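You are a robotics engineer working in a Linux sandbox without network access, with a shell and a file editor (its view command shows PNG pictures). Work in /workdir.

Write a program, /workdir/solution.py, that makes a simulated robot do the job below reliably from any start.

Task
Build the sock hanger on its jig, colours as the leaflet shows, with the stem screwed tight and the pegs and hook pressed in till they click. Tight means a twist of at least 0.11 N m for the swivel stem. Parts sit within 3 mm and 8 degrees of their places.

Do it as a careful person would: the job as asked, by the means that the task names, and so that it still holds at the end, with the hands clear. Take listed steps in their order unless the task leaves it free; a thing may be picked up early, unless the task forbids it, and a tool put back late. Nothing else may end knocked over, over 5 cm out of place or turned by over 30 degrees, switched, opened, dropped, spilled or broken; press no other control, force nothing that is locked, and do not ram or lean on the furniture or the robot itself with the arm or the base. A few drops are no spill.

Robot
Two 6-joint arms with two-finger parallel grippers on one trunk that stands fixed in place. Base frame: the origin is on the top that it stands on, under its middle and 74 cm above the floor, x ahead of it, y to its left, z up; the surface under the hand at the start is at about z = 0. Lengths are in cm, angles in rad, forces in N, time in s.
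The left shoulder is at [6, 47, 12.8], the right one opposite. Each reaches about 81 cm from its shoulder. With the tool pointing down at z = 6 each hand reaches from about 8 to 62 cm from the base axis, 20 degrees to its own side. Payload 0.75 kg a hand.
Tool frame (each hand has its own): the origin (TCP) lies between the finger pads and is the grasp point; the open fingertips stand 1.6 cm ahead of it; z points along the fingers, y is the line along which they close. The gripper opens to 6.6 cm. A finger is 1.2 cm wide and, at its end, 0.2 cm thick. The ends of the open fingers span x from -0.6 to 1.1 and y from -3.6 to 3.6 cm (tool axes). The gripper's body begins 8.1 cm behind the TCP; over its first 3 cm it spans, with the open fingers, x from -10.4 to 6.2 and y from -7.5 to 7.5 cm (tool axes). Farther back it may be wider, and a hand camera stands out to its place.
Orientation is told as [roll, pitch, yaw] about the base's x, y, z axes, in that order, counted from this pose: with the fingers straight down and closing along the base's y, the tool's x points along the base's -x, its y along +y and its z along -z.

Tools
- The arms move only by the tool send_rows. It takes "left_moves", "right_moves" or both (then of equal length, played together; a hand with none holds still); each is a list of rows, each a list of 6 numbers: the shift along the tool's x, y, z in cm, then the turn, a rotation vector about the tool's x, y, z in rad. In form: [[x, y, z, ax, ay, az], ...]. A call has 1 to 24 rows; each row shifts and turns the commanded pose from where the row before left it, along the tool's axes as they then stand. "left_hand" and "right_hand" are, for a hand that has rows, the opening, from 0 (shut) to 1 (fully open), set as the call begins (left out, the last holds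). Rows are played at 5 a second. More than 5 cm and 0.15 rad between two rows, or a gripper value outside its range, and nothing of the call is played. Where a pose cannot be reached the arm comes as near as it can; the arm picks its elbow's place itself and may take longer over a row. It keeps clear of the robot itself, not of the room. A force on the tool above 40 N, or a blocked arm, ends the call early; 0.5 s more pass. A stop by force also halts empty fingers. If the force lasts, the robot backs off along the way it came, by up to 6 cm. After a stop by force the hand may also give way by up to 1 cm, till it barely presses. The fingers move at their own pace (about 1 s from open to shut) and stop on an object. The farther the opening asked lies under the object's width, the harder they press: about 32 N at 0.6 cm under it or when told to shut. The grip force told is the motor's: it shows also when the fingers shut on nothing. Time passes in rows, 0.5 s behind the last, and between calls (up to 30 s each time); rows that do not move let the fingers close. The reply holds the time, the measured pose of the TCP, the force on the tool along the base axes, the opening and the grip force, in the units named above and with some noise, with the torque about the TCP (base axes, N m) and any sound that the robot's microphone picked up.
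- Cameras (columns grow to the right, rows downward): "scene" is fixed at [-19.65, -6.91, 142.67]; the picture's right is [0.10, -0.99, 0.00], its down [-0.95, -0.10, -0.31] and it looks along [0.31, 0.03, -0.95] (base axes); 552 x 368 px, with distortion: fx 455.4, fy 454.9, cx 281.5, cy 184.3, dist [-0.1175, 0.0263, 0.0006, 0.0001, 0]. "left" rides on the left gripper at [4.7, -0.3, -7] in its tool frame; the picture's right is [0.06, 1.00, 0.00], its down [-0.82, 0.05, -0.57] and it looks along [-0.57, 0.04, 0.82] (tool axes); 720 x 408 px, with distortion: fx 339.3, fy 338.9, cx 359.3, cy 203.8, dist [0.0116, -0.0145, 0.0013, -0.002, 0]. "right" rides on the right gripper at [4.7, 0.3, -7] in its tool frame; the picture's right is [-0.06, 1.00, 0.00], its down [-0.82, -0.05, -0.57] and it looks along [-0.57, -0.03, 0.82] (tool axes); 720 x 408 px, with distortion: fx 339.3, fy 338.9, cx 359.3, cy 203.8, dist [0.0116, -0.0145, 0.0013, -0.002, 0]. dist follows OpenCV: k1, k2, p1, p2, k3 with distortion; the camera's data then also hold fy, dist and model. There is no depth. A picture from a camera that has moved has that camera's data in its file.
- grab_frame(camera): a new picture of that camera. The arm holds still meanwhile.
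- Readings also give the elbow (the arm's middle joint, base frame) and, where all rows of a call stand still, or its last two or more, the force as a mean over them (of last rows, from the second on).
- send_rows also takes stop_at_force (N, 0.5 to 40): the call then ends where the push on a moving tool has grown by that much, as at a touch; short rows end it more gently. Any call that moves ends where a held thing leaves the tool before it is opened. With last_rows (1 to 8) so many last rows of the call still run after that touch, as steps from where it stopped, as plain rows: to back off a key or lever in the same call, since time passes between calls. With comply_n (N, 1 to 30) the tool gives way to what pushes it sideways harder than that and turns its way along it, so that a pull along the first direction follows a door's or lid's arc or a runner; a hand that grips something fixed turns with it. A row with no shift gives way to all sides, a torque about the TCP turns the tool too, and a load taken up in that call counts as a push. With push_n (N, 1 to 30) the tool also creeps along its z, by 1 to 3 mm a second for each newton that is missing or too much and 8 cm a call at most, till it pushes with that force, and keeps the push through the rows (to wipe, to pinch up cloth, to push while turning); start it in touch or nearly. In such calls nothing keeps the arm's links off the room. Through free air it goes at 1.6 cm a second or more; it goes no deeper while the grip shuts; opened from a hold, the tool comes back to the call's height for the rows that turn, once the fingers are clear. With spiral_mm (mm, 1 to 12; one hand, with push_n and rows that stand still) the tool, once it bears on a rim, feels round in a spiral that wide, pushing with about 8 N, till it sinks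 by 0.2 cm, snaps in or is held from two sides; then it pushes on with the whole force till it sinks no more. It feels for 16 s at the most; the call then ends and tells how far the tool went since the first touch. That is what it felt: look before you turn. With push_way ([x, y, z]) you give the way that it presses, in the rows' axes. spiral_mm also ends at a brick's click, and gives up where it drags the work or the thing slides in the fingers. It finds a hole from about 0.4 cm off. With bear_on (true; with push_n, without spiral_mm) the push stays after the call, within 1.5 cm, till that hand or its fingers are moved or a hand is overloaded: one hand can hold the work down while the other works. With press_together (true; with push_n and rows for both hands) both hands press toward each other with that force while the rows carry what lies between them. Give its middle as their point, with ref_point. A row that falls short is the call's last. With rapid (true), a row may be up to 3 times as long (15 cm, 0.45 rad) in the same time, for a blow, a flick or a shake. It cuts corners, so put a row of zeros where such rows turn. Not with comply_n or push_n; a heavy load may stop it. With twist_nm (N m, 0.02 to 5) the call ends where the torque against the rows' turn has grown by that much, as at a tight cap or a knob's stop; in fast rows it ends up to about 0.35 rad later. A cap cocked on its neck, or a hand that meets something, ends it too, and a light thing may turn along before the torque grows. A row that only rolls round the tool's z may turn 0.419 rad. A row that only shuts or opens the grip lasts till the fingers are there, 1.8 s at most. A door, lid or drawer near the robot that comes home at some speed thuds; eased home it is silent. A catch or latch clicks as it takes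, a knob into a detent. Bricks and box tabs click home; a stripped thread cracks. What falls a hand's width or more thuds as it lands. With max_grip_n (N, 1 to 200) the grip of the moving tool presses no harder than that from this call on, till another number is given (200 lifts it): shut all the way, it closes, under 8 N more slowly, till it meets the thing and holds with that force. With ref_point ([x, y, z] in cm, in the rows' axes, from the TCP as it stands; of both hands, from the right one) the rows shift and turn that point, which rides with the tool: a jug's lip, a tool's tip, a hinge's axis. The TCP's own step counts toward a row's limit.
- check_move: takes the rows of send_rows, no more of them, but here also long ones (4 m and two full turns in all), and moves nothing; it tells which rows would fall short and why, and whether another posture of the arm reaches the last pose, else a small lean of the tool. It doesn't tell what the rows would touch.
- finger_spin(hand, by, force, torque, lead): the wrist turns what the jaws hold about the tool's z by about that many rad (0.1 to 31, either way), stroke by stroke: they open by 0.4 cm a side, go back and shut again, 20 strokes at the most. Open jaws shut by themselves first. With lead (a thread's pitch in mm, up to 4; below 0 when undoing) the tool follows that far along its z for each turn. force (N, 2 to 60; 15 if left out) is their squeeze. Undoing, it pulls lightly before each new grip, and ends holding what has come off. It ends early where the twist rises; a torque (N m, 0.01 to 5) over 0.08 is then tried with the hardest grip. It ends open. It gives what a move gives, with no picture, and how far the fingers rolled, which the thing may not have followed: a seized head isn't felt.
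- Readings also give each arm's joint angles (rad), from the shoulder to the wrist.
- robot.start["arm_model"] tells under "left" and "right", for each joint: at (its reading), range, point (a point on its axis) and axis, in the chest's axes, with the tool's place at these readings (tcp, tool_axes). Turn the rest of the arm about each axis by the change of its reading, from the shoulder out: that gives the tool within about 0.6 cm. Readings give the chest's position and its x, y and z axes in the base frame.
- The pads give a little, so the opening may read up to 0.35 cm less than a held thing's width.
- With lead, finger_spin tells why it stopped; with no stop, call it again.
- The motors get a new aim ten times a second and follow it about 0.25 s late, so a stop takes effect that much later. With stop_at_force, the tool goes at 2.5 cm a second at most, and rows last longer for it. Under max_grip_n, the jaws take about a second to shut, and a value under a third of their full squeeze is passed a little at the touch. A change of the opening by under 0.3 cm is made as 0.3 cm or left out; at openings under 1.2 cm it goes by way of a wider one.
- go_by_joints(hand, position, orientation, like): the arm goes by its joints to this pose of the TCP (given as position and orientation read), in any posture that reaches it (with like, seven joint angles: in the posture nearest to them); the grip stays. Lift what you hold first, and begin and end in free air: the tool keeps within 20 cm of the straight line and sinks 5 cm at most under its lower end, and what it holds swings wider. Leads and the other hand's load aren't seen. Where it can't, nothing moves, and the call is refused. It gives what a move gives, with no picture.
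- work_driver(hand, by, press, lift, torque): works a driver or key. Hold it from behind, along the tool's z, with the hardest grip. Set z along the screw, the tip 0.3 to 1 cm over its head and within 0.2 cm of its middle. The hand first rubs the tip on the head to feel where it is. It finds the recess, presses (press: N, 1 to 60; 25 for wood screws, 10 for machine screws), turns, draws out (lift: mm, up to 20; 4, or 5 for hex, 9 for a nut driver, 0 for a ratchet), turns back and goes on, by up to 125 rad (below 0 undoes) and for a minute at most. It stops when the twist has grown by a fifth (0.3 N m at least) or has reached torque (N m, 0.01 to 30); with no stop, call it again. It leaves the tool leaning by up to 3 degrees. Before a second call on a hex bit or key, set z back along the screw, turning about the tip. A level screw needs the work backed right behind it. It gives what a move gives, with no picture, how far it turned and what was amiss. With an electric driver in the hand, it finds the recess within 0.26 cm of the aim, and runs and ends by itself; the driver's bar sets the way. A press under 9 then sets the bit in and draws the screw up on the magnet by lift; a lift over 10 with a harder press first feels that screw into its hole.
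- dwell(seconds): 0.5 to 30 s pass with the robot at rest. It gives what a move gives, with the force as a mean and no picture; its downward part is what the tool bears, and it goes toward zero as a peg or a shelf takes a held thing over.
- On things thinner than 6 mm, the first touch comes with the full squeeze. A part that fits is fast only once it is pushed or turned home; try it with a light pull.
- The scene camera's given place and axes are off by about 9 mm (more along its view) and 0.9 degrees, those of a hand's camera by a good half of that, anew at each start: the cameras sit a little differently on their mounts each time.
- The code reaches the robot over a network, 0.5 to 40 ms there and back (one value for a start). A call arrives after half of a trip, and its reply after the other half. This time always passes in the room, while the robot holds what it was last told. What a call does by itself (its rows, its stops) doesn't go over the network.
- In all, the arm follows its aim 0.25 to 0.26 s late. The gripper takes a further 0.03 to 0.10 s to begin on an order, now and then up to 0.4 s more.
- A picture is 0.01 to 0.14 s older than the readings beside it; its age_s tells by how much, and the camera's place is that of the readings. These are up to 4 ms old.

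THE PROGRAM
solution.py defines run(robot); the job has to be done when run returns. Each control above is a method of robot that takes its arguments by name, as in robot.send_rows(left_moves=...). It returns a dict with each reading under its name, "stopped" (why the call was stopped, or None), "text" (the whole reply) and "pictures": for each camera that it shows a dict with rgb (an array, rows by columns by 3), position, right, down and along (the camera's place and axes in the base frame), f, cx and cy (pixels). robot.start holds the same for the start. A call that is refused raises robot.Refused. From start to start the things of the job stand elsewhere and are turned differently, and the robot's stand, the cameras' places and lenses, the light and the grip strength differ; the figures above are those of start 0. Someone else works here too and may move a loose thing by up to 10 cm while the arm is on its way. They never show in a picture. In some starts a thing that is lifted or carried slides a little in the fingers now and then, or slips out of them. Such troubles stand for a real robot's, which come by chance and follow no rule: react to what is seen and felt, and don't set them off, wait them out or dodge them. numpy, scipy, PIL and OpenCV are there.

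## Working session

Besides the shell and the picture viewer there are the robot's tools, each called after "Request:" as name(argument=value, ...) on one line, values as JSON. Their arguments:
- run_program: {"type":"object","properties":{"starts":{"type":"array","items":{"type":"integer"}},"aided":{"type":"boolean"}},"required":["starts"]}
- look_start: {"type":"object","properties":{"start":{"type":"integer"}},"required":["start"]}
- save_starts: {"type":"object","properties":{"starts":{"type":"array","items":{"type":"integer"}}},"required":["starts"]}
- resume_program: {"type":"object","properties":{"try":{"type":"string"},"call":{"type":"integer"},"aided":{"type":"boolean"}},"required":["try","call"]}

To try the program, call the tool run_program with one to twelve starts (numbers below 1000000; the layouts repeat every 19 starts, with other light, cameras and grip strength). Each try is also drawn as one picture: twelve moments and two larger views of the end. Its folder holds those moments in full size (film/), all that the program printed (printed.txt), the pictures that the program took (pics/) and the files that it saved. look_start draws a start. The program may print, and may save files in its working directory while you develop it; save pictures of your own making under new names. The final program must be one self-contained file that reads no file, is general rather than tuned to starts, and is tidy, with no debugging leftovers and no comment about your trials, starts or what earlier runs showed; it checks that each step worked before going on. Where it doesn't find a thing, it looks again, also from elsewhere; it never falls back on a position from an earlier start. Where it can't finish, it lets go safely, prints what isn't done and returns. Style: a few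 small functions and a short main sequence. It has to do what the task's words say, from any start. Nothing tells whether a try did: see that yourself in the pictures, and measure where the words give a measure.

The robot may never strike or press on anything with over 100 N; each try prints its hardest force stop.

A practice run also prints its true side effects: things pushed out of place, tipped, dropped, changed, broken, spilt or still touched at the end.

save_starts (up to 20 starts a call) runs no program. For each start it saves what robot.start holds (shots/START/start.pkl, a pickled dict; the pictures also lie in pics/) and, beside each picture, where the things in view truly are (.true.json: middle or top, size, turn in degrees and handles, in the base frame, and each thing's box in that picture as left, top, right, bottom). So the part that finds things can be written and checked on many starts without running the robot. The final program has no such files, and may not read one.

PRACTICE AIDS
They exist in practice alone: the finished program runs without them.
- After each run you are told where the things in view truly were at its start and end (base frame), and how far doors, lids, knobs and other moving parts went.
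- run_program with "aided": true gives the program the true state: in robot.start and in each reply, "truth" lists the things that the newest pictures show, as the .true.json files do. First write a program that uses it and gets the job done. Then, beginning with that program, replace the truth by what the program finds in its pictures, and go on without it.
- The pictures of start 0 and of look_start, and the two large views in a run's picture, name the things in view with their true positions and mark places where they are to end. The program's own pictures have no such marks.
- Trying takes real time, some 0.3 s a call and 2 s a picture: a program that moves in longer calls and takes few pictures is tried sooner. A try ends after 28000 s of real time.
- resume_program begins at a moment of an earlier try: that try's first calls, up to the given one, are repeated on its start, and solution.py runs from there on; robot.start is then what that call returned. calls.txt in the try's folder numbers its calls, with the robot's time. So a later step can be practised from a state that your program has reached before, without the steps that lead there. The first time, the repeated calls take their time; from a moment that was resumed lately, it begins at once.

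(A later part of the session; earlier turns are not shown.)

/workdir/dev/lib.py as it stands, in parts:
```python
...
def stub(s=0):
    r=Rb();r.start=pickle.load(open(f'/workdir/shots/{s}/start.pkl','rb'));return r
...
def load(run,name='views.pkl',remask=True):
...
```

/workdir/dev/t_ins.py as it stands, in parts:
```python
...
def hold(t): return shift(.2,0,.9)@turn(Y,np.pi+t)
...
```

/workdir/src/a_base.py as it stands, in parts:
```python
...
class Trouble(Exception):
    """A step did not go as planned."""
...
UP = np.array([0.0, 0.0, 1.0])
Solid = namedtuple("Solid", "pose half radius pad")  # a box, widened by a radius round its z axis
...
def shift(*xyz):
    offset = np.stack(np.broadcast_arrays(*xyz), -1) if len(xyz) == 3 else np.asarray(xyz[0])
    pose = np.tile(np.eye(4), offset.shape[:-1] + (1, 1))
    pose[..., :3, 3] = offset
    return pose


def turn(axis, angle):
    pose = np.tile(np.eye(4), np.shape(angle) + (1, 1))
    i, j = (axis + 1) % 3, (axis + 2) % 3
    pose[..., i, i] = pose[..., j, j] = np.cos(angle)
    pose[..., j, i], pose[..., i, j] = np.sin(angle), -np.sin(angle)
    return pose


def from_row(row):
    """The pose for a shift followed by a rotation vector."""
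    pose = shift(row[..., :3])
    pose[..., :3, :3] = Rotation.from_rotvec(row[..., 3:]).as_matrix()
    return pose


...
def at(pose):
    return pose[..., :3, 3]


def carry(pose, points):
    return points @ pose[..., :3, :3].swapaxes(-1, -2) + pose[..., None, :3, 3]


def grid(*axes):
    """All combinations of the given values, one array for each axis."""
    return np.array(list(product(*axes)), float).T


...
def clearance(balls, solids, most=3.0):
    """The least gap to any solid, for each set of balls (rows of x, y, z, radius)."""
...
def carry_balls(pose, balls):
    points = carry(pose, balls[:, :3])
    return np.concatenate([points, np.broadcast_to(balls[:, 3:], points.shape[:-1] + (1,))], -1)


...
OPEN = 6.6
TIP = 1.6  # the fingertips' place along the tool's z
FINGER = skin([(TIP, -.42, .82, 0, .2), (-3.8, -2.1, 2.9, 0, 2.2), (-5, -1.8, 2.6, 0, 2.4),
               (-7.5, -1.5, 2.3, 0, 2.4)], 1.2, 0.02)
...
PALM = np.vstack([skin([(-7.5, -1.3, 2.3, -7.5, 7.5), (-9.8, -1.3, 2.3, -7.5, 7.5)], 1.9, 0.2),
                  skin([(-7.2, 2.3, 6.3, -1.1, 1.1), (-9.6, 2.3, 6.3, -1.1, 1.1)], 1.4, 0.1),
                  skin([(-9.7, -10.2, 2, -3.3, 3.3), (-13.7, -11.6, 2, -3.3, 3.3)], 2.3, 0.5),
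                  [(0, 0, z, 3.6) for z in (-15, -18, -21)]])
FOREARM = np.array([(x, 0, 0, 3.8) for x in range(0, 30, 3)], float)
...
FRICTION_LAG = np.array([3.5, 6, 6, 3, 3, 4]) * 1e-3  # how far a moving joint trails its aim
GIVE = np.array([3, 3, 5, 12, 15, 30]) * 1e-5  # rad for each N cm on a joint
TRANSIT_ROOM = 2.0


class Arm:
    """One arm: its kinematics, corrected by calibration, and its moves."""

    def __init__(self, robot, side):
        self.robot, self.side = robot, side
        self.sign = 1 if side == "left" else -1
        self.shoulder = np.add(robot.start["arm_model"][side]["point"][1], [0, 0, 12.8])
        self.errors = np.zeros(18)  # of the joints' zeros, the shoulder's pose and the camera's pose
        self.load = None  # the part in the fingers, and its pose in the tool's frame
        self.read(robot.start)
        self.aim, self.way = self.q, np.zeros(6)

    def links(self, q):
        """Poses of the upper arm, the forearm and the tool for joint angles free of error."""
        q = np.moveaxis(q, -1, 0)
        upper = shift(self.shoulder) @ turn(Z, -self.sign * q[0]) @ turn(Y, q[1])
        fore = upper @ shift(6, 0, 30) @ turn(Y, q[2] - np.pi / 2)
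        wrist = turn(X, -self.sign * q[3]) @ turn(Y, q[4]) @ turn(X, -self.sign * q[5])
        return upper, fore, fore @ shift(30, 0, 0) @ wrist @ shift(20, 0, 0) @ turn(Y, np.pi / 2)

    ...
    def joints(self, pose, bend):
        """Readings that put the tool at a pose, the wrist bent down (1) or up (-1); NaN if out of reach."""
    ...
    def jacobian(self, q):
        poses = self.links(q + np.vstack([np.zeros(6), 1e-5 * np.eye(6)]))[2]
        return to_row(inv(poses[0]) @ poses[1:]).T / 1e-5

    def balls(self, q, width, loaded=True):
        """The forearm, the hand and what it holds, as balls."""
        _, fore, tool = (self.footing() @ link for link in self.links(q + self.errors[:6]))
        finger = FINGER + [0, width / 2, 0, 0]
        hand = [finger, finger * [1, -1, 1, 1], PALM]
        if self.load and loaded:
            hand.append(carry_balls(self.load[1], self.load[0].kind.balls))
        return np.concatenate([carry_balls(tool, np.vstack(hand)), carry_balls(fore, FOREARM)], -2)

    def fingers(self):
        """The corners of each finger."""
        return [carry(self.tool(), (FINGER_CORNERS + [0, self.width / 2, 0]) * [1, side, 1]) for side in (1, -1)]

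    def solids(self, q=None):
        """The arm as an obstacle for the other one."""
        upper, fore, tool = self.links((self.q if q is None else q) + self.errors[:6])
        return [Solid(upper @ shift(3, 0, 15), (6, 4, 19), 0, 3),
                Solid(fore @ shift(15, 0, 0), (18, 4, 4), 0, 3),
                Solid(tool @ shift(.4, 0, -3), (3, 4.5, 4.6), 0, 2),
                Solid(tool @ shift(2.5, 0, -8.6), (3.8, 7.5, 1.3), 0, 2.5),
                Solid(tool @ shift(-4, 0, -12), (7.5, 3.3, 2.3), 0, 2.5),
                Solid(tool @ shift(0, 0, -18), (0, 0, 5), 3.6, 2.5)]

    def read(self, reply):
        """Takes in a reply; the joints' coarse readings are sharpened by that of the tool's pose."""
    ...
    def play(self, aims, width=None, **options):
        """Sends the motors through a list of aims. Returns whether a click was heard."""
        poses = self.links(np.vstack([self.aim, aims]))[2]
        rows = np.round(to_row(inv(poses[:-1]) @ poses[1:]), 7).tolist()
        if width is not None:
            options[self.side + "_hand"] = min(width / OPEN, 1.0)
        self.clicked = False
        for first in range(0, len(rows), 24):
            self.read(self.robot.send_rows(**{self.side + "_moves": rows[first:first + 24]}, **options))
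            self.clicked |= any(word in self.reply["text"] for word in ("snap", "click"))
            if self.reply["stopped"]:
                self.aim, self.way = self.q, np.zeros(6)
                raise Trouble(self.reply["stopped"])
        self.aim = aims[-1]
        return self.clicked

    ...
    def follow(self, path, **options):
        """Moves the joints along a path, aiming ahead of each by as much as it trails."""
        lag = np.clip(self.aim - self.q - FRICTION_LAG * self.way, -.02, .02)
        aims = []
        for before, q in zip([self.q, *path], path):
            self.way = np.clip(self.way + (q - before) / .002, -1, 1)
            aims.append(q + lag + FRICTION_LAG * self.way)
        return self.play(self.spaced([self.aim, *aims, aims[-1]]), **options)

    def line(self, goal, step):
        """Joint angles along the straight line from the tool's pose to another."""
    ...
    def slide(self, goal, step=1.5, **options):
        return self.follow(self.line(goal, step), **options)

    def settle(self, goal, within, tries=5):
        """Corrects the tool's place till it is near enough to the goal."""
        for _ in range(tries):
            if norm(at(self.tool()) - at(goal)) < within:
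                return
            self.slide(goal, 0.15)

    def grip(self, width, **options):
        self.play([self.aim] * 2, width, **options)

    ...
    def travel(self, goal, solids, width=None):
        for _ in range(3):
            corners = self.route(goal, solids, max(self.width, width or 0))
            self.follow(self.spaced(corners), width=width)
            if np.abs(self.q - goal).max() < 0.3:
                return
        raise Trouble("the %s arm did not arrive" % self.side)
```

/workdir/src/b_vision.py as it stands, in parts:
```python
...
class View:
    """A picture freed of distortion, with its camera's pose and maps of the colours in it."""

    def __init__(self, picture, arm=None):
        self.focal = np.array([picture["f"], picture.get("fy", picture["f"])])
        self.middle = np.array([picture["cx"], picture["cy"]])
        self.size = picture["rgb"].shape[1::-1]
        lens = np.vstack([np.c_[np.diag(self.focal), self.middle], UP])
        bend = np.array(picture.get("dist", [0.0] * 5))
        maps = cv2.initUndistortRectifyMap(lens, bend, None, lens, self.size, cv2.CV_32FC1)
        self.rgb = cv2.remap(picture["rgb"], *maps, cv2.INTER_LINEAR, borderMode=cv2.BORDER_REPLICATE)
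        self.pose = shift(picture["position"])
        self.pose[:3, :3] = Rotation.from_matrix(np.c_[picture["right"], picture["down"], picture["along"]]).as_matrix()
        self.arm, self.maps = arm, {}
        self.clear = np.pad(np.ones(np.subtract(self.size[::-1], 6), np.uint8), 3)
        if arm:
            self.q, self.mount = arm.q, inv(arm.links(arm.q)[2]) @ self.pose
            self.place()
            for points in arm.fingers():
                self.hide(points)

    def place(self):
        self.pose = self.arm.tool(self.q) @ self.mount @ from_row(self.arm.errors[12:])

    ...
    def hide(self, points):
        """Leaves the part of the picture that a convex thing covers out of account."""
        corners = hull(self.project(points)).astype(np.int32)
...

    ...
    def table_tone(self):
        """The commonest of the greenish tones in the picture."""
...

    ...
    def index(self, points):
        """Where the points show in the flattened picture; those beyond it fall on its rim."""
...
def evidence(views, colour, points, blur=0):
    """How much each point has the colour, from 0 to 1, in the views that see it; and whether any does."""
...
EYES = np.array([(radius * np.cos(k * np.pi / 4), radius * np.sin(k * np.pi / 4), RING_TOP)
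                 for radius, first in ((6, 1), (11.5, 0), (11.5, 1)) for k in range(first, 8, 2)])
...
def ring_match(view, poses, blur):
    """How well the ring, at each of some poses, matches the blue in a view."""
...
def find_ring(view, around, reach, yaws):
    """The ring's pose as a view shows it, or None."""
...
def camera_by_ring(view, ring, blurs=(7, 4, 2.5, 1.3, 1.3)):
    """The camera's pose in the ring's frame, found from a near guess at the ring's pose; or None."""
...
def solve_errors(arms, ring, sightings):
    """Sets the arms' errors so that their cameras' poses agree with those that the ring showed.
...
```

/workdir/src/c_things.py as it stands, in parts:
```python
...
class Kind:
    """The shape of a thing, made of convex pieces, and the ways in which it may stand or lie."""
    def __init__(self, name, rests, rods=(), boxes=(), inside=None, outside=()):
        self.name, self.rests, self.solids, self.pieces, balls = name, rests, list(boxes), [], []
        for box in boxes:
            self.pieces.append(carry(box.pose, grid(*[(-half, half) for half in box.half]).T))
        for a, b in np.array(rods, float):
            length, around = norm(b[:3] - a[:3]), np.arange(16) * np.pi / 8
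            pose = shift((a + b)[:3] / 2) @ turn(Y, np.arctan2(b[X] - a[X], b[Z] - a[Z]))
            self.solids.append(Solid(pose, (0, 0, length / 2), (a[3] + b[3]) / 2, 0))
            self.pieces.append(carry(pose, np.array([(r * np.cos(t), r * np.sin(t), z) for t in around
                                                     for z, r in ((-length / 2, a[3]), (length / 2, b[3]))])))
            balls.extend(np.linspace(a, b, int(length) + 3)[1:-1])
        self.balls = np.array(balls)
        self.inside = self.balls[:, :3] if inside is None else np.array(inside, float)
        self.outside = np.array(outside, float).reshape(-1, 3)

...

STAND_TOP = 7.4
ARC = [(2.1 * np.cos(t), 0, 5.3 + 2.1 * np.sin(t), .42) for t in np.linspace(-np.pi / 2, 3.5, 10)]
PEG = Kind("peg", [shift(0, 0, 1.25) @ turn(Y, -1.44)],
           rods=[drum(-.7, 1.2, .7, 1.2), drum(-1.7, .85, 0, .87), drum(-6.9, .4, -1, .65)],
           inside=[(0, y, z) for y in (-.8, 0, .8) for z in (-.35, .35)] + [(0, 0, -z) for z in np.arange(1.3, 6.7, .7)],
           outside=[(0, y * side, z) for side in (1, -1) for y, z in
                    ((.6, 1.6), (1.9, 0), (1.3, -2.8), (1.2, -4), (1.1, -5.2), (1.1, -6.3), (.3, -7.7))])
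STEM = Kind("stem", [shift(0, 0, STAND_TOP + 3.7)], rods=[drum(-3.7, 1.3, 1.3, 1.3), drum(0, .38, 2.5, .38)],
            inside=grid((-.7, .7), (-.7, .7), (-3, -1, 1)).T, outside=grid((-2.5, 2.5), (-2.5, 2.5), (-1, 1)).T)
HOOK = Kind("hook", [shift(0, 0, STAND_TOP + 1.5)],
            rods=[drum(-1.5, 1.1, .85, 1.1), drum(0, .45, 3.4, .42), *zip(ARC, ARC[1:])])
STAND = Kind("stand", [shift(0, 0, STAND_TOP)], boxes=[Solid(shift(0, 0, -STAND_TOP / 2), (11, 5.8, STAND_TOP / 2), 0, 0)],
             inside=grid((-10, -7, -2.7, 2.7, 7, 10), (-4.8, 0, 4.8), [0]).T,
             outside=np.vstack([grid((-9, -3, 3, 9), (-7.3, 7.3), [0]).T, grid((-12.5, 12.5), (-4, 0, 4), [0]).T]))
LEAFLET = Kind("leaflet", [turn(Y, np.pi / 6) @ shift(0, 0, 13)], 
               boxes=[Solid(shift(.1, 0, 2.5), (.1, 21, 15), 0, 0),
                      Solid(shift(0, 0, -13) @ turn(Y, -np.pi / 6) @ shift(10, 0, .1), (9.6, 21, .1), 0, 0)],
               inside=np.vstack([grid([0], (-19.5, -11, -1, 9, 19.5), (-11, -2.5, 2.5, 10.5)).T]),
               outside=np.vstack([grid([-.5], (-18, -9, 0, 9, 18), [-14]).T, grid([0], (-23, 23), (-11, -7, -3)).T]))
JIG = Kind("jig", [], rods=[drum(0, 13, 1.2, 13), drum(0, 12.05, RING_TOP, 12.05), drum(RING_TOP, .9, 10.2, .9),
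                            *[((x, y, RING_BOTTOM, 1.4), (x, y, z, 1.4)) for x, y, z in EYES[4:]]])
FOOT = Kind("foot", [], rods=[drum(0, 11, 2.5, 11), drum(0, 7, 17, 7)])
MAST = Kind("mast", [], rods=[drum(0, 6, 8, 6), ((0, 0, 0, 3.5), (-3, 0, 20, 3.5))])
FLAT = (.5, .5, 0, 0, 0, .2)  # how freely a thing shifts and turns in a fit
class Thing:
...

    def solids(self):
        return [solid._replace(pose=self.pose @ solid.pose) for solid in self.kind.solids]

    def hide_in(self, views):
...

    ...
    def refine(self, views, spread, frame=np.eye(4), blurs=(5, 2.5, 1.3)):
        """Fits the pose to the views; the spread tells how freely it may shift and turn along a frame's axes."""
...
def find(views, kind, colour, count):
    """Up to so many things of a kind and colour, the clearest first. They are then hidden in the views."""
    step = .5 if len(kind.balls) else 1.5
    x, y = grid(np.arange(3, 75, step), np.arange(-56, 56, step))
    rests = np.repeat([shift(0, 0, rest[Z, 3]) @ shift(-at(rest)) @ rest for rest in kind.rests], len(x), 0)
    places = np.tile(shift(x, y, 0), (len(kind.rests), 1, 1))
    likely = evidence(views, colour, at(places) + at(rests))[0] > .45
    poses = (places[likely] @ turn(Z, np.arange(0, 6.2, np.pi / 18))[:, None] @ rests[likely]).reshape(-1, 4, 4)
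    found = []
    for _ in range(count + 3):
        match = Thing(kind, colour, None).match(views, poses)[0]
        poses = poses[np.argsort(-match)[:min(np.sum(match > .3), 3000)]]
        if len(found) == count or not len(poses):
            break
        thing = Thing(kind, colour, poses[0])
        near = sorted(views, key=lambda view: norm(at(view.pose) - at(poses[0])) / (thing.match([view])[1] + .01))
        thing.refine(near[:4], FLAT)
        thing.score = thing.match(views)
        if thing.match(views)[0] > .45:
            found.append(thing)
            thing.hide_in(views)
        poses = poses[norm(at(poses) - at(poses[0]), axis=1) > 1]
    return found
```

```bash
cd /workdir && cp -r src tmp/src_v0 && python - <<'E'
import re
p='src/a_base.py';s=open(p).read()
s=s.replace('''TRANSIT_ROOM = 2.0


class Arm:''','''TRANSIT_ROOM = 2.0


def hand(width):
    finger = FINGER + [0, width / 2, 0, 0]
    return np.vstack([finger, finger * [1, -1, 1, 1], PALM])


class Arm:''')
s=s.replace('''        finger = FINGER + [0, width / 2, 0, 0]
        hand = [finger, finger * [1, -1, 1, 1], PALM]
        if self.load and loaded:
            hand.append(carry_balls(self.load[1], self.load[0].kind.balls))
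        return np.concatenate([carry_balls(tool, np.vstack(hand)), carry_balls(fore, FOREARM)], -2)
''','''        balls = hand(width)
        if self.load and loaded:
            balls = np.vstack([balls, carry_balls(self.hold, self.load.kind.balls)])
        return np.concatenate([carry_balls(tool, balls), carry_balls(fore, FOREARM)], -2)
''')
s=s.replace('''        self.load = None  # the part in the fingers, and its pose in the tool's frame
''','''        self.load = self.hold = None  # the part in the fingers, and its pose in the tool's frame
''')
s=s.replace('''                Solid(tool @ shift(0, 0, -18), (0, 0, 5), 3.6, 2.5)]
''','''                Solid(tool @ shift(0, 0, -18), (0, 0, 5), 3.6, 2.5),
                *([Solid(tool @ self.hold, (0, 0, 7.5), 2.5, 1)] if self.load else [])]
''')
s=s.replace('''any(word in self.reply["text"] for word in ("snap", "click"))''','''any(word in str(self.reply.get("heard")) for word in ("snap", "click"))''')
s=s.replace("FRICTION_LAG * self.way, -.02, .02)","FRICTION_LAG * self.way, -.08, .08)")
a=s.index("    def settle(");b=s.index("    def grip(")
s=s[:a]+'''    def trace(self, poses, within=.15):
        """Goes gently through the poses, correcting the tool's place at each."""
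        for pose in poses:
            for _ in range(5):
                miss = norm(at(self.tool()) - at(pose))
                if miss < within:
                    break
                self.slide(pose, np.clip(miss / 3, .15, .6), stop_at_force=22)
                if norm(at(self.tool()) - at(pose)) > max(.9, miss / 3):
                    raise Trouble("something is in the way of the %s hand" % self.side)

    def press(self, goal):
        """Pushes straight down to the goal, then ever harder. Returns whether it clicked, and how far short it was."""
        lag = self.aim - self.q + FRICTION_LAG * 0
        path = self.line(goal, .3)
        give = GIVE * (-UP @ goal[:3, :3] @ self.jacobian(path[-1])[:3])
        clicked = self.play(path + lag + np.linspace(1, 8, len(path))[:, None] * give)
        for force in range(12, 41, 4):
            last, clicked = clicked, self.play([path[-1] + lag + force * give] * 2) or clicked
            if last or self.reply[self.side + "_wrist_force"][Z] > 33:
                break
        short = (self.tool() - goal)[Z, 3]
        self.play([self.q + lag] * 2)
        return clicked, short

'''.replace(" + FRICTION_LAG * 0","")+s[b:]
open(p,'w').write(s)

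p='src/b_vision.py';s=open(p).read()
a=s.index("    def __init__(self, picture, arm=None):");b=s.index("    def place(self):")
s=s[:a]+'''    def __init__(self, picture, arm):
        self.focal = np.array([picture["f"], picture.get("fy", picture["f"])])
        self.middle = np.array([picture["cx"], picture["cy"]])
        self.size = picture["rgb"].shape[1::-1]
        lens = np.vstack([np.c_[np.diag(self.focal), self.middle], UP])
        bend = np.array(picture.get("dist", [0.0] * 5))
        maps = cv2.initUndistortRectifyMap(lens, bend, None, lens, self.size, cv2.CV_32FC1)
        self.rgb = cv2.remap(picture["rgb"], *maps, cv2.INTER_LINEAR, borderMode=cv2.BORDER_REPLICATE)
        told = shift(picture["position"])
        told[:3, :3] = Rotation.from_matrix(np.c_[picture["right"], picture["down"], picture["along"]]).as_matrix()
        self.arm, self.q, self.mount = arm, arm.q, inv(arm.links(arm.q)[2]) @ told
        self.fingers, self.maps = arm.fingers(), {}
        self.place()
        self.uncover()

    def uncover(self):
        """Takes the whole picture into account again, but for its rim and the hand's own fingers."""
        self.clear = np.pad(np.ones(np.subtract(self.size[::-1], 6), np.uint8), 3)
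        for points in self.fingers:
            self.hide(points)

'''+s[b:]
open(p,'w').write(s)

p='src/c_things.py';s=open(p).read()
s=s.replace('''STAND = Kind("stand", [shift(0, 0, STAND_TOP)], boxes=[Solid(shift(0, 0, -STAND_TOP / 2), (11, 5.8, STAND_TOP / 2), 0, 0)],
             inside=grid((-10, -7, -2.7, 2.7, 7, 10), (-4.8, 0, 4.8), [0]).T,
             outside=np.vstack([grid((-9, -3, 3, 9), (-7.3, 7.3), [0]).T, grid((-12.5, 12.5), (-4, 0, 4), [0]).T]))
''','''STAND = Kind("stand", [shift(0, 0, STAND_TOP)], boxes=[box(0, 0, -3.7, 11, 5.8, 3.7)],
             inside=grid((-10, -7, -2.7, 2.7, 7, 10), (-4.8, 0, 4.8), [0]).T,
             outside=np.vstack([grid((-9, -3, 3, 9), (-7.3, 7.3), [0]).T, grid((-12.5, 12.5), (-4, 0, 4), [0]).T]))
STAND.solids = [box(0, 0, -.7, 11, 5.8, .7), box(0, 0, -7.2, 11, 5.8, .2),  # its long sides are open
                box(10.3, 0, -3.7, .7, 5.8, 3.7), box(-10.3, 0, -3.7, .7, 5.8, 3.7)]
''')
s=s.replace('''STAND_TOP = 7.4
''','''def box(x, y, z, *half):
    return Solid(shift(x, y, z), half, 0, 0)


STAND_TOP = 7.4
''')
s=s.replace('''        for box in boxes:
            self.pieces.append(carry(box.pose, grid(*[(-half, half) for half in box.half]).T))''','''        for solid in boxes:
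            self.pieces.append(carry(solid.pose, grid(*[(-half, half) for half in solid.half]).T))''')
s=s.replace('''[turn(Y, np.pi / 6) @ shift(0, 0, 13)], 
               boxes=[Solid(shift(.1, 0, 2.5), (.1, 21, 15), 0, 0),''','''[turn(Y, np.pi / 6) @ shift(0, 0, 13)],
               boxes=[box(.1, 0, 2.5, .1, 21, 15),''')
s=s.replace('''    def solids(self):
        return [solid._replace(pose=self.pose @ solid.pose) for solid in self.kind.solids]
''','''    def solids(self, pad=0):
        return [solid._replace(pose=self.pose @ solid.pose, pad=pad) for solid in self.kind.solids]
''')
s=s.replace('''        thing.score = thing.match(views)
''','')
s=s.replace('''STEM = Kind("stem", [shift(0, 0, STAND_TOP + 3.7)], rods''','''STEM = Kind("stem", [shift(0, 0, 3.7), shift(0, 0, STAND_TOP + 3.7), shift(0, 0, 1.3) @ turn(Y, np.pi / 2)],
            rods''')
s=s.replace('''HOOK = Kind("hook", [shift(0, 0, STAND_TOP + 1.5)],''','''HOOK = Kind("hook", [shift(0, 0, 1.5), shift(0, 0, STAND_TOP + 1.5), shift(0, 0, 1.1) @ turn(X, 1.66)],''')
open(p,'w').write(s)
E
cat > src/d_bench.py <<'E'


# ---------------------------------------------------------------- the bench

WALLS = [box(82, 0, 50, 10, 90, 50), box(30, 67, 50, 90, 10, 50), box(30, -67, 50, 90, 10, 50),
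         Solid(shift(-2, 0, 50), (0, 0, 50), 6, 0)]
TABLE = box(30, 0, -5, 90, 90, 5)
UNSEEN = [box(45, 0, 8, 37, 50, 9), box(70, 0, 14, 15, 40, 14)]  # kept clear of till the things are found
PARK = np.array([.15, -.35, 1.55, 0, 1.7, 0])
WANTED = [(STEM, "black", 1), (HOOK, "blue", 1), (STAND, "wood", 2), (LEAFLET, "white", 1),
          (PEG, "red", 4), (PEG, "yellow", 4), (PEG, "white", 4)]
AROUND = np.arange(0, 6.2, np.pi / 4)


def cameras(target, azimuths, tilts, distances, rolls=np.arange(-3, 3.2, .4)):
    """Poses of a camera that looks at a point."""
    azimuth, tilt, distance, roll = grid(azimuths, tilts, distances, rolls)
    return shift(target) @ turn(Z, azimuth) @ turn(Y, tilt) @ shift(0, 0, distance) @ turn(X, np.pi) @ turn(Z, roll)


class Bench:
    """The two arms, and what is known of the things between them."""

    def __init__(self, robot):
        self.robot, self.arms = robot, [Arm(robot, "left"), Arm(robot, "right")]
        self.fixed = [Thing(FOOT, None, shift(6, 47, 0)), Thing(FOOT, None, shift(6, -47, 0)),
                      Thing(MAST, None, shift(-2, 0, 0))]
        self.ring, self.loose, self.unseen = None, [], UNSEEN
        self.placed = {}  # the parts on the ring, by their seats
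        for arm in self.arms:
            view = View(robot.start["pictures"][arm.side], arm)
            arm.mount, arm.table_tone = view.mount, view.table_tone()

    def other(self, arm):
        return self.arms[arm is self.arms[0]]

    def things(self):
        return self.fixed + list(self.placed.values()) + self.loose

    def all(self, kind, colour):
        return [thing for thing in self.loose if (thing.kind, thing.colour) == (kind, colour)]

    def solids(self, but=()):
        return WALLS + self.unseen + [solid for thing in self.things() if thing not in but for solid in thing.solids()]

    def go(self, arm, q, width=None):
        arm.travel(q, [TABLE, *self.solids(), *self.other(arm).solids()], width)

    def park(self, *arms):
        for arm in arms:
            if np.abs(arm.q - PARK).max() > .15:
                self.go(arm, PARK)

    def picture(self, arm):
        return View(self.robot.grab_frame(camera=arm.side)["pictures"][arm.side], arm)

    def postures(self, arm, poses):
        """The postures, well clear of everything, that put the arm's camera at one of the poses."""
        q = np.vstack([arm.joints(poses @ inv(arm.mount), bend) for bend in (1, -1)])
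        q = q[np.abs(q[:, 4]) > .3]
        return q[clearance(arm.balls(q, OPEN), [TABLE, *self.solids(), *self.other(arm).solids()]) > 2.5]

    def look(self, arm, poses):
        """A view from the nearest of some camera poses, in a list that is empty if none can be reached."""
        q = self.postures(arm, poses)
        if not len(q):
            return []
        self.go(arm, q[norm(q - arm.q, axis=1).argmin()], OPEN)
        return [self.picture(arm)]

    def look_down(self, spots):
        views = []
        for arm in self.arms:
            self.park(self.other(arm))
            mine = [spot for spot in spots if (spot[Y] > 0) == (arm.sign > 0)]
            while mine:
                mine.sort(key=lambda spot: -norm(spot - at(arm.tool())[:2]))
                views += self.look(arm, cameras([*mine.pop(), 0], AROUND[::2], (0, .15, .3), (33, 37)))
        return views

    def find_things(self, views):
        """Finds everything anew. Returns how many things are missing."""
        self.loose, missing = [], 0
        for view in views:
            view.uncover()
        for thing in self.things():
            thing.hide_in(views)
        for kind, colour, count in WANTED:
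            count -= sum((part.kind, part.colour) == (kind, colour) for part in self.placed.values())
            self.loose += find(views, kind, colour, count)
            missing += count - len(self.all(kind, colour))
        return missing

    def survey(self):
        """Looks the bench over; where things are missing, also along the stands and the jig, and farther out."""
        self.loose, self.unseen = [], UNSEEN
        views = self.look_down(grid((16, 31, 46), (-40, -27, -14, 14, 27, 40)).T)
        for arm in self.arms:
            views += self.look(arm, cameras([55, 8 * arm.sign, 8], (2.8, 3.1, 3.4), (.5, .7, .9), (26, 31)))
            self.park(arm)
        if self.find_things(views):
            edges = np.vstack([grid((-7, 7), (-9, 9), [0]).T, grid((-14, 14), [0], [0]).T])
            spots = [carry(stand.pose, edges) for stand in self.all(STAND, "wood")]
            spots.append(at(self.ring @ turn(Z, AROUND) @ shift(16, 0, 0)))
            views += self.look_down(np.vstack(spots)[:, :2])
            if self.find_things(views):
                views += self.look_down(np.vstack([grid((24, 40, 56), (-50, 50)).T, grid([57], (-33, -17, 17, 33)).T]))
                self.find_things(views)
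        if len(self.all(STAND, "wood")) < 2 or not self.all(LEAFLET, "white"):
            raise Trouble("the stands and the leaflet were not all found")
        self.unseen = []

    def check(self, view):
        """Brings what is known into line with a new view."""
        for thing in self.things():
            if thing in self.loose:
                match, seen = thing.match([view])
                if seen > .3 and match < .3 * seen and thing.kind is not PEG:
                    raise Trouble("the %s is not where it was" % thing)
                if thing.kind is PEG and seen > .3 and (seen > .8 or match < .5 * seen):
                    self.loose.remove(thing)
                    continue
                if seen > .5:
                    thing.refine([view], FLAT)
            thing.hide_in([view])
        for kind, colour, count in WANTED[-3:]:
            count -= sum((part.kind, part.colour) == (kind, colour) for part in self.placed.values())
            known, found = self.all(kind, colour), find([view], kind, colour, count)
            self.loose = [thing for thing in self.loose if thing not in known[count - len(found):]] + found


def varied(postures, count):
    """So many of the postures, as unlike each other as can be."""
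    chosen = [postures[0]]
    for _ in range(count):
        apart = norm((postures[:, None] - chosen) * [2, 2, 2, 1, 1, .4], axis=-1).min(1)
        chosen.append(postures[apart.argmax()])
    return sorted(chosen[1:], key=lambda q: q[5] + 10 * np.sign(q[4]))


def locate_ring(bench):
    """The ring's rough pose."""
    for arm in bench.arms:
        bench.go(arm, PARK, OPEN)
        arm.table_tone = bench.picture(arm).table_tone()
    for x, y in ((35, 0), (27, 8), (27, -8), (43, 8), (43, -8)):
        arm = bench.arms[y < 0]
        bench.park(bench.other(arm))
        for view in bench.look(arm, cameras([x, y, 8], AROUND, (.1, .3, .5), [35])):
            ring = find_ring(view, shift(x, y, 0), 20, np.arange(-.75, .8, .15))
            if ring is not None:
                return shift(0, 0, -ring[Z, 3]) @ ring
    raise Trouble("the ring was not found")


def calibrate(bench):
    """Looks at the ring from many postures, to learn its pose and the errors of the arms' readings."""
    ring, sightings, misses = locate_ring(bench), [], []
    for arm in bench.arms:
        bench.park(bench.other(arm))
        poses = cameras(at(ring) + 8 * UP, AROUND, (.1, .4, .7), (22, 27, 33), np.arange(-3, 3.2, .7))
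        for q in varied(bench.postures(arm, poses), 10):
            bench.go(arm, q, OPEN)
            view = bench.picture(arm)
            rough = find_ring(view, ring, 7, (-.08, 0, .08))
            camera = None if rough is None else camera_by_ring(view, rough)
            if camera is not None:
                sightings.append((view, camera))
                ring, misses = solve_errors(bench.arms, ring, sightings)
    if np.sum(np.less(misses, 8)) < 16:
        raise Trouble("the views of the ring do not agree")
    bench.ring = ring
    bench.fixed.append(Thing(JIG, None, ring))
E
cat > src/e_handling.py <<'E'


# ---------------------------------------------------------------- taking parts up and laying them down

Move = namedtuple("Move", "score room arm q poses width part hold")
Grip = namedtuple("Grip", "along opening tilts skews")  # along: how far below the part's origin; angles in degrees
APPROACH = shift(0, 0, -np.array([10, 6.5, 4, 2, 0]))
AMPLE, ENOUGH = .8, .3  # room round the hand
MOUNTING_GRIPS = {PEG: Grip(0, 3.3, (50, 57, 64, 70), [0]), STEM: Grip(0, 4.4, (26, 36, 50, 65), [0]),
                  HOOK: Grip(0, 4.2, (26, 36, 50, 65), [0])}
FREEING_GRIPS = [Grip(along, opening, (-112, -97, -82, -67, -52, 52, 67, 82, 97, 112), (-30, -15, 0, 15, 30))
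                 for along, opening in ((0, 3.2), (2.4, 2.4), (3.6, 2.2), (4.8, 2.1))]


def best(moves):
    return max(filter(None, moves), key=lambda move: move.score, default=None)


def choose(bench, arms, paths, width, solids, costs=0, part=None, holds=None, loaded=False):
    """Of some paths for a hand, the one with the most room less its cost; None if no arm can follow any."""
    if not len(paths):
        return None
    middle = paths.shape[1] // 2
    bound = clearance(carry_balls(paths[:, [middle, -1]], hand(width)), solids, AMPLE).min(1)
    moves = []
    for arm, bend in product(arms, (1, -1)):
        q = arm.joints(paths, bend)
        price = costs + .04 * norm(q[:, 0] - arm.q, axis=1)
        able = (np.abs(q[..., 4]) > .25).all(1) & (np.abs(np.diff(q, axis=1)) < .5).all((1, 2))
        picks = np.flatnonzero(able)[np.argsort((price - bound)[able])[:25]]
        around = [*solids, TABLE._replace(pad=-1), *bench.other(arm).solids(PARK)]
        rooms = clearance(arm.balls(q[picks], width, loaded), around, AMPLE)[:, int(loaded):].min(1)
        moves += [Move(room - price[k], room, arm, q[k, 0], paths[k], width, part, None if holds is None else holds[k])
                  for k, room in zip(picks, rooms)]
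    return best(moves)


def from_above(tools, width):
    """Which tool poses point well down and keep the fingertips off the table."""
    tips = grid((-.45, .85), (-width / 2 - .25, width / 2 + .25), [TIP]).T
    return (tools[:, Z, Z] < -.7) & (carry(tools, tips)[..., Z].min(1) > .15)


def plan_grasp(bench, part, grip):
    spins = np.arange(0, 6.2, np.pi / (2 if part.kind is HOOK else 18))
    spin, tilt, skew, depth = grid(spins, np.radians(grip.tilts), np.radians(grip.skews), (.9, 1.2))
    holds = shift(.2, 0, depth) @ turn(Y, np.pi + tilt) @ turn(Z, spin) @ shift(0, 0, grip.along)
    spot = shift(at(part.pose @ shift(0, 0, -grip.along)))
    tools = spot @ turn(Z, skew) @ inv(spot) @ part.pose @ inv(holds)
    good = from_above(tools, grip.opening)
    costs = .5 * (depth - .9) + .3 * np.abs(skew) + .8 * np.abs(tools[:, Z, Y]) + .3 * tools[:, Z, Z] + .1 * np.abs(tilt)
    solids = bench.solids([part]) + part.solids(-.5)
    return choose(bench, bench.arms, tools[good, None] @ APPROACH, grip.opening, solids, costs[good], part, holds[good])


def plan_push(bench, peg):
    """A stroke of the shut fingertips that slides a peg along what hems it in, out into the open."""
    pegs = [thing for thing in bench.loose if thing.kind is PEG]
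    walls = bench.solids(pegs)
    heading, stroke = grid(np.arange(-1.6, 1.65, .1), (4, 7, 10, 13))
    ways = shift(*at(peg.pose)[:2], 0) @ turn(Z, heading + np.arctan2(-peg.pose[Y, Z], -peg.pose[X, Z]))
    steps = np.linspace(0, 1, 8)[:, None, None] * stroke[:, None] * ways[:, :3, X]
    rooms = clearance(carry_balls(shift(steps + .3 * UP) @ peg.pose, peg.kind.balls), walls)
    gain = clearance(np.c_[at(peg.pose) + steps[-1], 0 * stroke][:, None], walls, 4) + 2 * rooms[-1]
    free = np.flatnonzero(rooms.min(0) > min(rooms[0, 0], 0) - .25)
    k, facing, lean, rake = grid(free[np.argsort(-gain[free])[:24]], AROUND[::2], np.arange(-.45, .5, .15), (-.3, 0, .3))
    k = k.astype(int)
    tools = ways[k] @ shift(-2.4, 0, .6) @ turn(X, lean) @ turn(Y, np.pi + rake) @ turn(Z, facing) @ shift(-.2, 0, -TIP)
    strokes = shift(np.array([.35, .7, 1])[:, None] * (stroke[k, None] * ways[k, :3, X] * 1.15)[:, None]) @ tools[:, None]
    good = clearance(carry_balls(tools, hand(0)), [solid for other in pegs for solid in other.solids()]) > .15
    paths = np.concatenate([tools[:, None] @ APPROACH, strokes], 1)
    return choose(bench, bench.arms, paths[good], 0, walls, (.01 * stroke - .08 * gain)[k[good]], peg)


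def plan_pick(bench, parts):
    """What to do first to get one of the parts, and with which move: take it, free it, or push it out."""
    move = best(plan_grasp(bench, part, MOUNTING_GRIPS[part.kind]) for part in parts)
    if move and move.room > ENOUGH:
        return "take", move
    freeing = best(plan_grasp(bench, part, grip) for part in parts for grip in FREEING_GRIPS if part.kind is PEG)
    if freeing and freeing.room > ENOUGH:
        return "free", freeing
    push = best(plan_push(bench, part) for part in parts if part.kind is PEG)
    options = [option for option in (("take", move), ("free", freeing), ("push", push)) if option[1]]
    if not options or max(move.room for _, move in options) < -.1:
        raise Trouble("no part can be reached" if parts else "the part was not found")
    return max(options, key=lambda option: option[1].room)


def begin(bench, move):
    bench.park(bench.other(move.arm))
    bench.go(move.arm, move.q, move.width)


def aim(bench, kind, colour):
    """Brings a hand to the start of the best move, looks from there and plans anew, till the plan stands."""
    for looks in range(4):
        action, move = plan_pick(bench, bench.all(kind, colour))
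        near = norm((move.q - move.arm.q)[:5]) < .25
        begin(bench, move._replace(width=move.width if looks and near else max(move.width, 3.3)))
        if looks and near:
            break
        bench.check(bench.picture(move.arm))
    return action, move


def take(bench, move):
    """Grips the part and draws it clear."""
    arm = move.arm
    try:
        arm.trace(move.poses)
        arm.grip(0)
        if arm.width < .3:
            raise Trouble("the fingers missed the %s" % move.part)
    except Trouble:
        arm.grip(move.width)
        arm.slide(move.poses[0])
        raise
    bench.loose.remove(move.part)
    arm.load, arm.hold = move.part, move.hold
    lift(bench, arm)


def lift(bench, arm):
    """Raises what has been gripped, first drawing it sideways if something overhangs it."""
    tool = arm.tool()
    heading, pull, back = grid(np.arange(0, 6.2, np.pi / 8), (0, 1, 2.5, 4, 6), (0, .5, 1))
    aside = pull[:, None] * np.c_[np.cos(heading), np.sin(heading), 0 * pull]
    rise = UP - back[:, None] * (UP + tool[:3, Z])
    first = 1.0 if arm.load.kind is PEG else 2.0
    steps = np.stack([0 * aside, first * rise + aside / 2, *[up * rise + aside for up in (first, 3, 4.5, 6, 7.5, 10)]], 1)
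    move = choose(bench, [arm], shift(steps) @ tool, arm.width, bench.solids(), .03 * pull + .02 * back, loaded=True)
    if move is None:
        raise Trouble("the %s cannot be lifted" % arm.load)
    arm.trace([shift(0, 0, first) @ tool] if arm.load.kind is not PEG else [], .4)
    arm.trace(move.poses[[2, 4]], .4)
    arm.slide(move.poses[-1])


def lay_down(bench, arm):
    """Lays the held part on a free spot of the table, where it is easy to take again."""
    part, grip = arm.load, MOUNTING_GRIPS[arm.load.kind]
    x, y, yaw = grid(np.arange(12, 56, 3), np.arange(-45, 46, 3), AROUND)
    rests = shift(x, y, .1) @ turn(Z, yaw) @ part.kind.rests[0]
    rests = rests[clearance(carry_balls(rests, part.kind.balls), bench.solids(), 4) > 3]
    again = rests @ turn(Z, np.pi) @ inv(shift(.2, 0, .9) @ turn(Y, np.pi + np.radians(grip.tilts[1])))
    reached = np.isfinite([arm.joints(again[:, None] @ APPROACH, bend) for bend in (1, -1)]).all((2, 3)).any(0)
    rests, again = rests[reached], again[reached]
    costs = .015 * norm(at(rests) - at(arm.tool()), axis=1) - .3 * clearance(carry_balls(again, hand(4)), bench.solids())
    k, spin = grid(np.argsort(costs)[:40], np.arange(0, 6.2, np.pi / 12))
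    tools = rests[k.astype(int)] @ turn(Z, spin) @ inv(arm.hold)
    costs = costs[k.astype(int)] + 2 * np.abs(tools[:, Z, Y])
    good = (tools[:, Z, Z] < 0) & (np.abs(tools[:, Z, Y]) < .2)
    paths = shift(0, 0, np.array([10, 5, 1.5, 0])) @ tools[good, None]
    move = choose(bench, [arm], paths, grip.opening, bench.solids(), costs[good])
    if move is None:
        raise Trouble("no place was found to lay the %s down" % part)
    begin(bench, move._replace(width=None))
    arm.trace(move.poses[1:], .25)
    bench.loose.append(let_go(arm))
    arm.slide(move.poses[0])


def let_go(arm):
    """Opens the fingers. Returns the part, with the pose that it was left in."""
    part, part.pose = arm.load, arm.tool() @ arm.hold
    arm.grip(MOUNTING_GRIPS[part.kind].opening)
    arm.load = None
    return part


def push(move):
    arm = move.arm
    try:
        arm.trace(move.poses[:5])
        arm.trace(move.poses[5:], .3)
    finally:
        arm.slide(arm.tool() @ APPROACH[0])
    move.part.pose = shift(.85 * (at(move.poses[-1]) - at(move.poses[4]))) @ move.part.pose


def fetch(bench, kind, colour):
    """Takes up a part with a grip that it can be mounted with. Returns the arm that holds it."""
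    for _ in range(8):
        action, move = aim(bench, kind, colour)
        if action == "push":
            push(move)
            for view in bench.look_down([at(move.part.pose)[:2]]):
                bench.check(view)
            continue
        take(bench, move)
        if action == "take":
            return move.arm
        lay_down(bench, move.arm)
    raise Trouble("no %s %s could be got free" % (colour, kind.name))
E
cat > src/f_job.py <<'E'


# ---------------------------------------------------------------- building the hanger

Seat = namedtuple("Seat", "kind colour x y")
HOME = {PEG: 9.1, STEM: 12.5, HOOK: 15.3}  # heights of the parts' origins: when home,
ENTERED = {PEG: 12.7, STEM: 13.1, HOOK: 15.8}  # when just set in,
HOVER = {PEG: 16.7, STEM: 15.3, HOOK: 17.9}  # and when clear above their seats
TWIST = .17  # N m


def seat_pose(bench, seat, height):
    return bench.ring @ shift(seat.x, seat.y, height)


def read_leaflet(bench):
    """The parts' seats in the leaflet's order, with the colours that its view from above gives the eyes."""
    sheet = bench.all(LEAFLET, "white")[0].pose @ shift(0, -15.1, -6.05) @ turn(Y, -np.pi / 2)
    x, y, scale = grid(*[np.arange(-3, 3, .15)] * 2, (.34, .354, .37))
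    places = sheet @ shift(x, y, 0) @ (np.eye(4) * np.c_[scale, scale, 0 * scale, 1 + 0 * scale][:, None])
    for arm in sorted(bench.arms, key=lambda arm: norm(arm.shoulder - at(sheet))):
        bench.park(bench.other(arm))
        facing = np.arctan2(sheet[Y, Z], sheet[X, Z])
        for view in bench.look(arm, cameras(at(sheet), facing + np.array([-.3, 0, .3]), (.6, .8, 1), (17, 20, 24))):
            match = ring_match(view, places, 1.5)
            eyes = carry(places[match.argmax()], EYES)
            red, yellow = (evidence([view], colour, eyes, 1.5)[0].reshape(3, 4).mean(1) for colour in ("red", "yellow"))
            colours = np.where(red > .3, "red", np.where(yellow > .3, "yellow", "white")).tolist()
            if match.max() > .25 and len(set(colours)) == 3:
                pegs = [Seat(PEG, colours[k // 4], x, y) for k, (x, y, _) in enumerate(EYES)]
                return pegs + [Seat(STEM, "black", 0, 0), Seat(HOOK, "blue", 0, 0)]
    raise Trouble("the leaflet could not be read")


def watch(bench, arm):
    """Measures how the part lies in the fingers, with its own hand's camera and from the side with the other's."""
    part, tool = arm.load, arm.tool()
    middle = carry(tool @ arm.hold, part.kind.inside).mean(0)
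    sides = np.arctan2(tool[Y, Y], tool[X, Y]) + np.add.outer((0, np.pi), (-.7, -.35, 0, .35, .7)).ravel()
    views = bench.look(bench.other(arm), cameras(middle, sides, (.9, 1.1, 1.3), (17, 21, 26)))
    for view, points in product(views, arm.fingers()):
        view.hide(points)
    views.append(bench.picture(arm))
    x, z, swing = grid(*[np.arange(-.9, 1, .15)] * 2, np.arange(-.6, .65, .05))
    poses = tool @ shift(at(arm.hold)) @ shift(x, 0, z) @ turn(Y, swing) @ shift(-at(arm.hold)) @ arm.hold
    match = sum(part.match([view], poses)[0] for view in views) - .1 * np.hypot(x, z) - .1 * np.abs(swing)
    part.pose = poses[match.argmax()]
    part.refine(views, (.3, .05, .3, .03, .1, .03), tool)
    arm.hold = inv(tool) @ part.pose
    if part.match(views)[0] < .25:
        raise Trouble("the %s is not seen in the fingers" % part)


def upright(bench, arm, seat, height):
    """The tool's pose, turned as little as can be, that stands the held part upright over its seat."""
    axis = (arm.tool() @ arm.hold)[:3, Z]
    righted = from_row(np.r_[0, 0, 0, np.cross(axis, UP)]) @ arm.tool() @ arm.hold
    righted[:3, 3] = at(seat_pose(bench, seat, height))
    return righted @ inv(arm.hold)


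def hover(bench, arm, seat):
    """Brings the held part upright over its seat."""
    for _ in range(4):
        heights = np.array([HOVER[seat.kind] + 2, HOVER[seat.kind], ENTERED[seat.kind]])
        paths = seat_pose(bench, seat, heights) @ turn(Z, np.arange(0, 6.2, np.pi / 18))[:, None] @ inv(arm.hold)
        move = choose(bench, [arm], paths, 4.4, bench.solids())
        if move is None or move.room < ENOUGH:
            raise Trouble("the %s cannot be brought to its seat as it is held" % arm.load)
        if norm(move.q - arm.q) > .4:
            begin(bench, move._replace(width=None))
        arm.trace(move.poses[1:2])
        watch(bench, arm)
        if (arm.tool() @ arm.hold)[Z, Z] > .97:
            return
    raise Trouble("the %s keeps slipping in the fingers" % arm.load)


def off_seat(bench, part, seat):
    """How far the part's axis strays from its seat's."""
    return norm(carry(inv(seat_pose(bench, seat, 0)) @ part.pose, part.kind.balls[:, :3] * UP)[:, :2], axis=1).max()


def set_in(bench, arm, seat):
    """Lowers the held part into its seat, and makes sure that it went in."""
    for _ in range(3):
        hover(bench, arm, seat)
        heights = np.linspace(HOVER[seat.kind], ENTERED[seat.kind], 4)
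        arm.trace([upright(bench, arm, seat, heights[0])], .08)
        poses = [upright(bench, arm, seat, height) for height in heights]
        arm.trace(poses[1:2], .1)
        arm.trace(poses[2:], .25)
        watch(bench, arm)
        if off_seat(bench, arm.load, seat) < .6 and arm.load.pose[Z, 3] < heights[-1] + .6:
            return
        arm.slide(poses[0])
    raise Trouble("the %s does not go into its seat" % arm.load)


def leave(bench, arm, seat):
    """Lets go of the part in its seat, and takes the hand away."""
    bench.placed[seat] = let_go(arm)
    arm.slide(shift(0, 0, 3) @ arm.tool() @ shift(0, 0, -2.5))


def press_peg(bench, seat):
    peg = bench.placed[seat]
    facing, lean, roll = grid(AROUND, (0, .15, .3, .45), AROUND)
    tools = turn(Z, facing) @ turn(Y, np.pi - lean) @ turn(Z, roll) @ shift(-.2, 0, -TIP)
    lowest = carry(tools, grid((-.42, .82), (-.6, .6), [TIP]).T)[..., Z].min(1)
    heights = np.array([peg.pose[Z, 3] + 3, peg.pose[Z, 3] + .8, HOME[PEG]]) + .7 - lowest[:, None]
    move = choose(bench, bench.arms, seat_pose(bench, seat, heights) @ tools[:, None], .8, bench.solids([peg]), 2 * lean)
    if move is None or move.room < ENOUGH:
        raise Trouble("the %s cannot be reached from above" % peg)
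    begin(bench, move)
    move.arm.trace(move.poses[1:2], .1)
    try:
        clicked, short = move.arm.press(move.poses[2])
    finally:
        move.arm.slide(move.poses[0])
    peg.pose = seat_pose(bench, seat, HOME[PEG] + max(short, 0))
    if not clicked or abs(short) > .3:
        raise Trouble("the %s did not click home" % peg)


def tighten_stem(bench, seat):
    """Turns the stem by strokes of the wrist, with a grip that slips before the thread can come to harm."""
    stem = bench.placed[seat]
    paths = seat_pose(bench, seat, np.array([17.6, 15.5, 13.6])) @ (turn(Z, AROUND) @ turn(Y, np.pi))[:, None]
    move = choose(bench, bench.arms, paths, 4, bench.solids([stem]))
    if move is None:
        raise Trouble("the stem cannot be reached from above")
    arm, roll = move.arm, -move.arm.sign * np.eye(6)[5]
    begin(bench, move)
    arm.trace(move.poses[1:2])
    try:
        for _ in range(8):
            arm.play(np.linspace(arm.aim, arm.aim - (arm.q @ roll + 2.6) * roll, 16))
            arm.trace([upright_tool(bench, arm, seat, 13.6)], .08)
            arm.grip(0, max_grip_n=22)
            if abs(arm.width - 2.45) > .3:
                raise Trouble("the stem is not between the fingers")
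            try:
                arm.play(arm.aim + np.arange(0, 5.2, .1)[:, None] * roll, twist_nm=TWIST)
            except Trouble:
                break
            arm.grip(4)
    finally:
        arm.grip(4, max_grip_n=200)
        arm.slide(upright_tool(bench, arm, seat, 17.6))
    stem.pose = seat_pose(bench, seat, HOME[STEM])


def upright_tool(bench, arm, seat, height):
    return seat_pose(bench, seat, height) @ turn(Z, np.arctan2(-arm.tool()[X, Y], arm.tool()[Y, Y]) - np.arctan2(bench.ring[Y, X], bench.ring[X, X])) @ turn(Y, np.pi)


def mount(bench, seat):
    if seat not in bench.placed:
        arm = fetch(bench, seat.kind, seat.colour)
        set_in(bench, arm, seat)
        if seat.kind is HOOK:
            clicked, short = arm.press(upright(bench, arm, seat, HOME[HOOK]))
            if not clicked:
                raise Trouble("the hook did not click home")
        leave(bench, arm, seat)
    if seat.kind is PEG:
        press_peg(bench, seat)
    elif seat.kind is STEM:
        tighten_stem(bench, seat)


def clear_hands(bench):
    """Lays down what the hands still hold, and parks them."""
    for arm in bench.arms:
        if arm.load and arm.width > .3:
            lay_down(bench, arm)
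        arm.load = None
    bench.park(*bench.arms)


def persist(bench, step, *details, tries=4):
    """Does a step; after trouble, clears the hands, looks the bench over and tries again."""
    for attempt in range(tries):
        try:
            if attempt:
                clear_hands(bench)
            if bench.ring is not None and (attempt or bench.unseen):
                bench.survey()
            return step(bench, *details)
        except (Trouble, bench.robot.Refused) as trouble:
            print("Trouble:", trouble)
    raise Trouble("given up after %d tries" % tries)


def run(robot):
    bench, todo = Bench(robot), None
    try:
        persist(bench, calibrate)
        todo = persist(bench, read_leaflet)
        while todo:
            persist(bench, mount, todo[0])
            todo.pop(0)
        print("The hanger is built.")
    except Trouble as trouble:
        print("Not done (%s):" % trouble, ", ".join("%s %s" % (s.colour, s.kind.name) for s in todo) if todo else "everything")
    try:
        clear_hands(bench)
    except (Trouble, robot.Refused) as trouble:
        print("The hands could not be cleared:", trouble)
E
cat > dev/shim.py <<'E'


# ======== dev shim
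import pickle as _pk, time as _tm, traceback as _tb
np.set_printoptions(linewidth=220, suppress=True, precision=2)
_F = open('log.txt', 'w', buffering=1); _D = dict(views=[], calls=0, depth=0, bench=None, truth=[], events=[], last={})
def _log(*a): print(' ' * _D['depth'] + ' '.join(str(x) for x in a), file=_F)
def _fmt(x):
    if isinstance(x, Move): return 'Move(%s room %.2f score %.2f w%s to %s z%s q%s %s)' % (x.arm.side, x.room, x.score, x.width, at(x.poses[-1]), x.poses[-1][:3, 2], x.q, _fmt(x.part))
    if isinstance(x, Thing): return '%s@%s%s' % (x, at(x.pose), x.pose[:3, 2])
    if isinstance(x, Arm): return x.side
    if isinstance(x, Bench): return ''
    if isinstance(x, Seat): return '%s %s(%.1f,%.1f)' % (x.colour, x.kind.name, x.x, x.y)
    if isinstance(x, Kind): return x.name
    if isinstance(x, View): return 'view%d' % x.n
    if isinstance(x, (tuple, list)): return '[' + ' '.join(_fmt(y) for y in x[:5]) + ']'
    if isinstance(x, np.ndarray) and x.size > 8: return 'arr'
    return str(x)
def _W():
    b = _D['bench']; r = [t for t in _D['ring0']]
    return b.ring @ inv(shift(r[0], r[1], 0)) if r and b.ring is not None else np.eye(4)
def _err(t):
    mid = {'peg': -3.1, 'stem': -.6, 'hook': 3.2, 'stand': -3.1}.get(t.kind.name)
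    T = [x for x in _D['truth'] if x['name'].endswith(t.kind.name)]
    if mid is None or not T: return ''
    c = at(inv(_W()) @ t.pose @ shift(0, 0, mid)); x = min(T, key=lambda x: norm(x['centre'] - c))
    return 'TRUE-EST %s tilt %s/%.0f' % (x['centre'] - c, x['tilt'], np.degrees(np.arccos(t.pose[2, 2].clip(-1, 1)))) if norm(x['centre'] - c) < 8 else 'TRUE?'
def _state():
    b = _D['bench']; f = lambda t: (t.kind.name, t.colour, t.pose)
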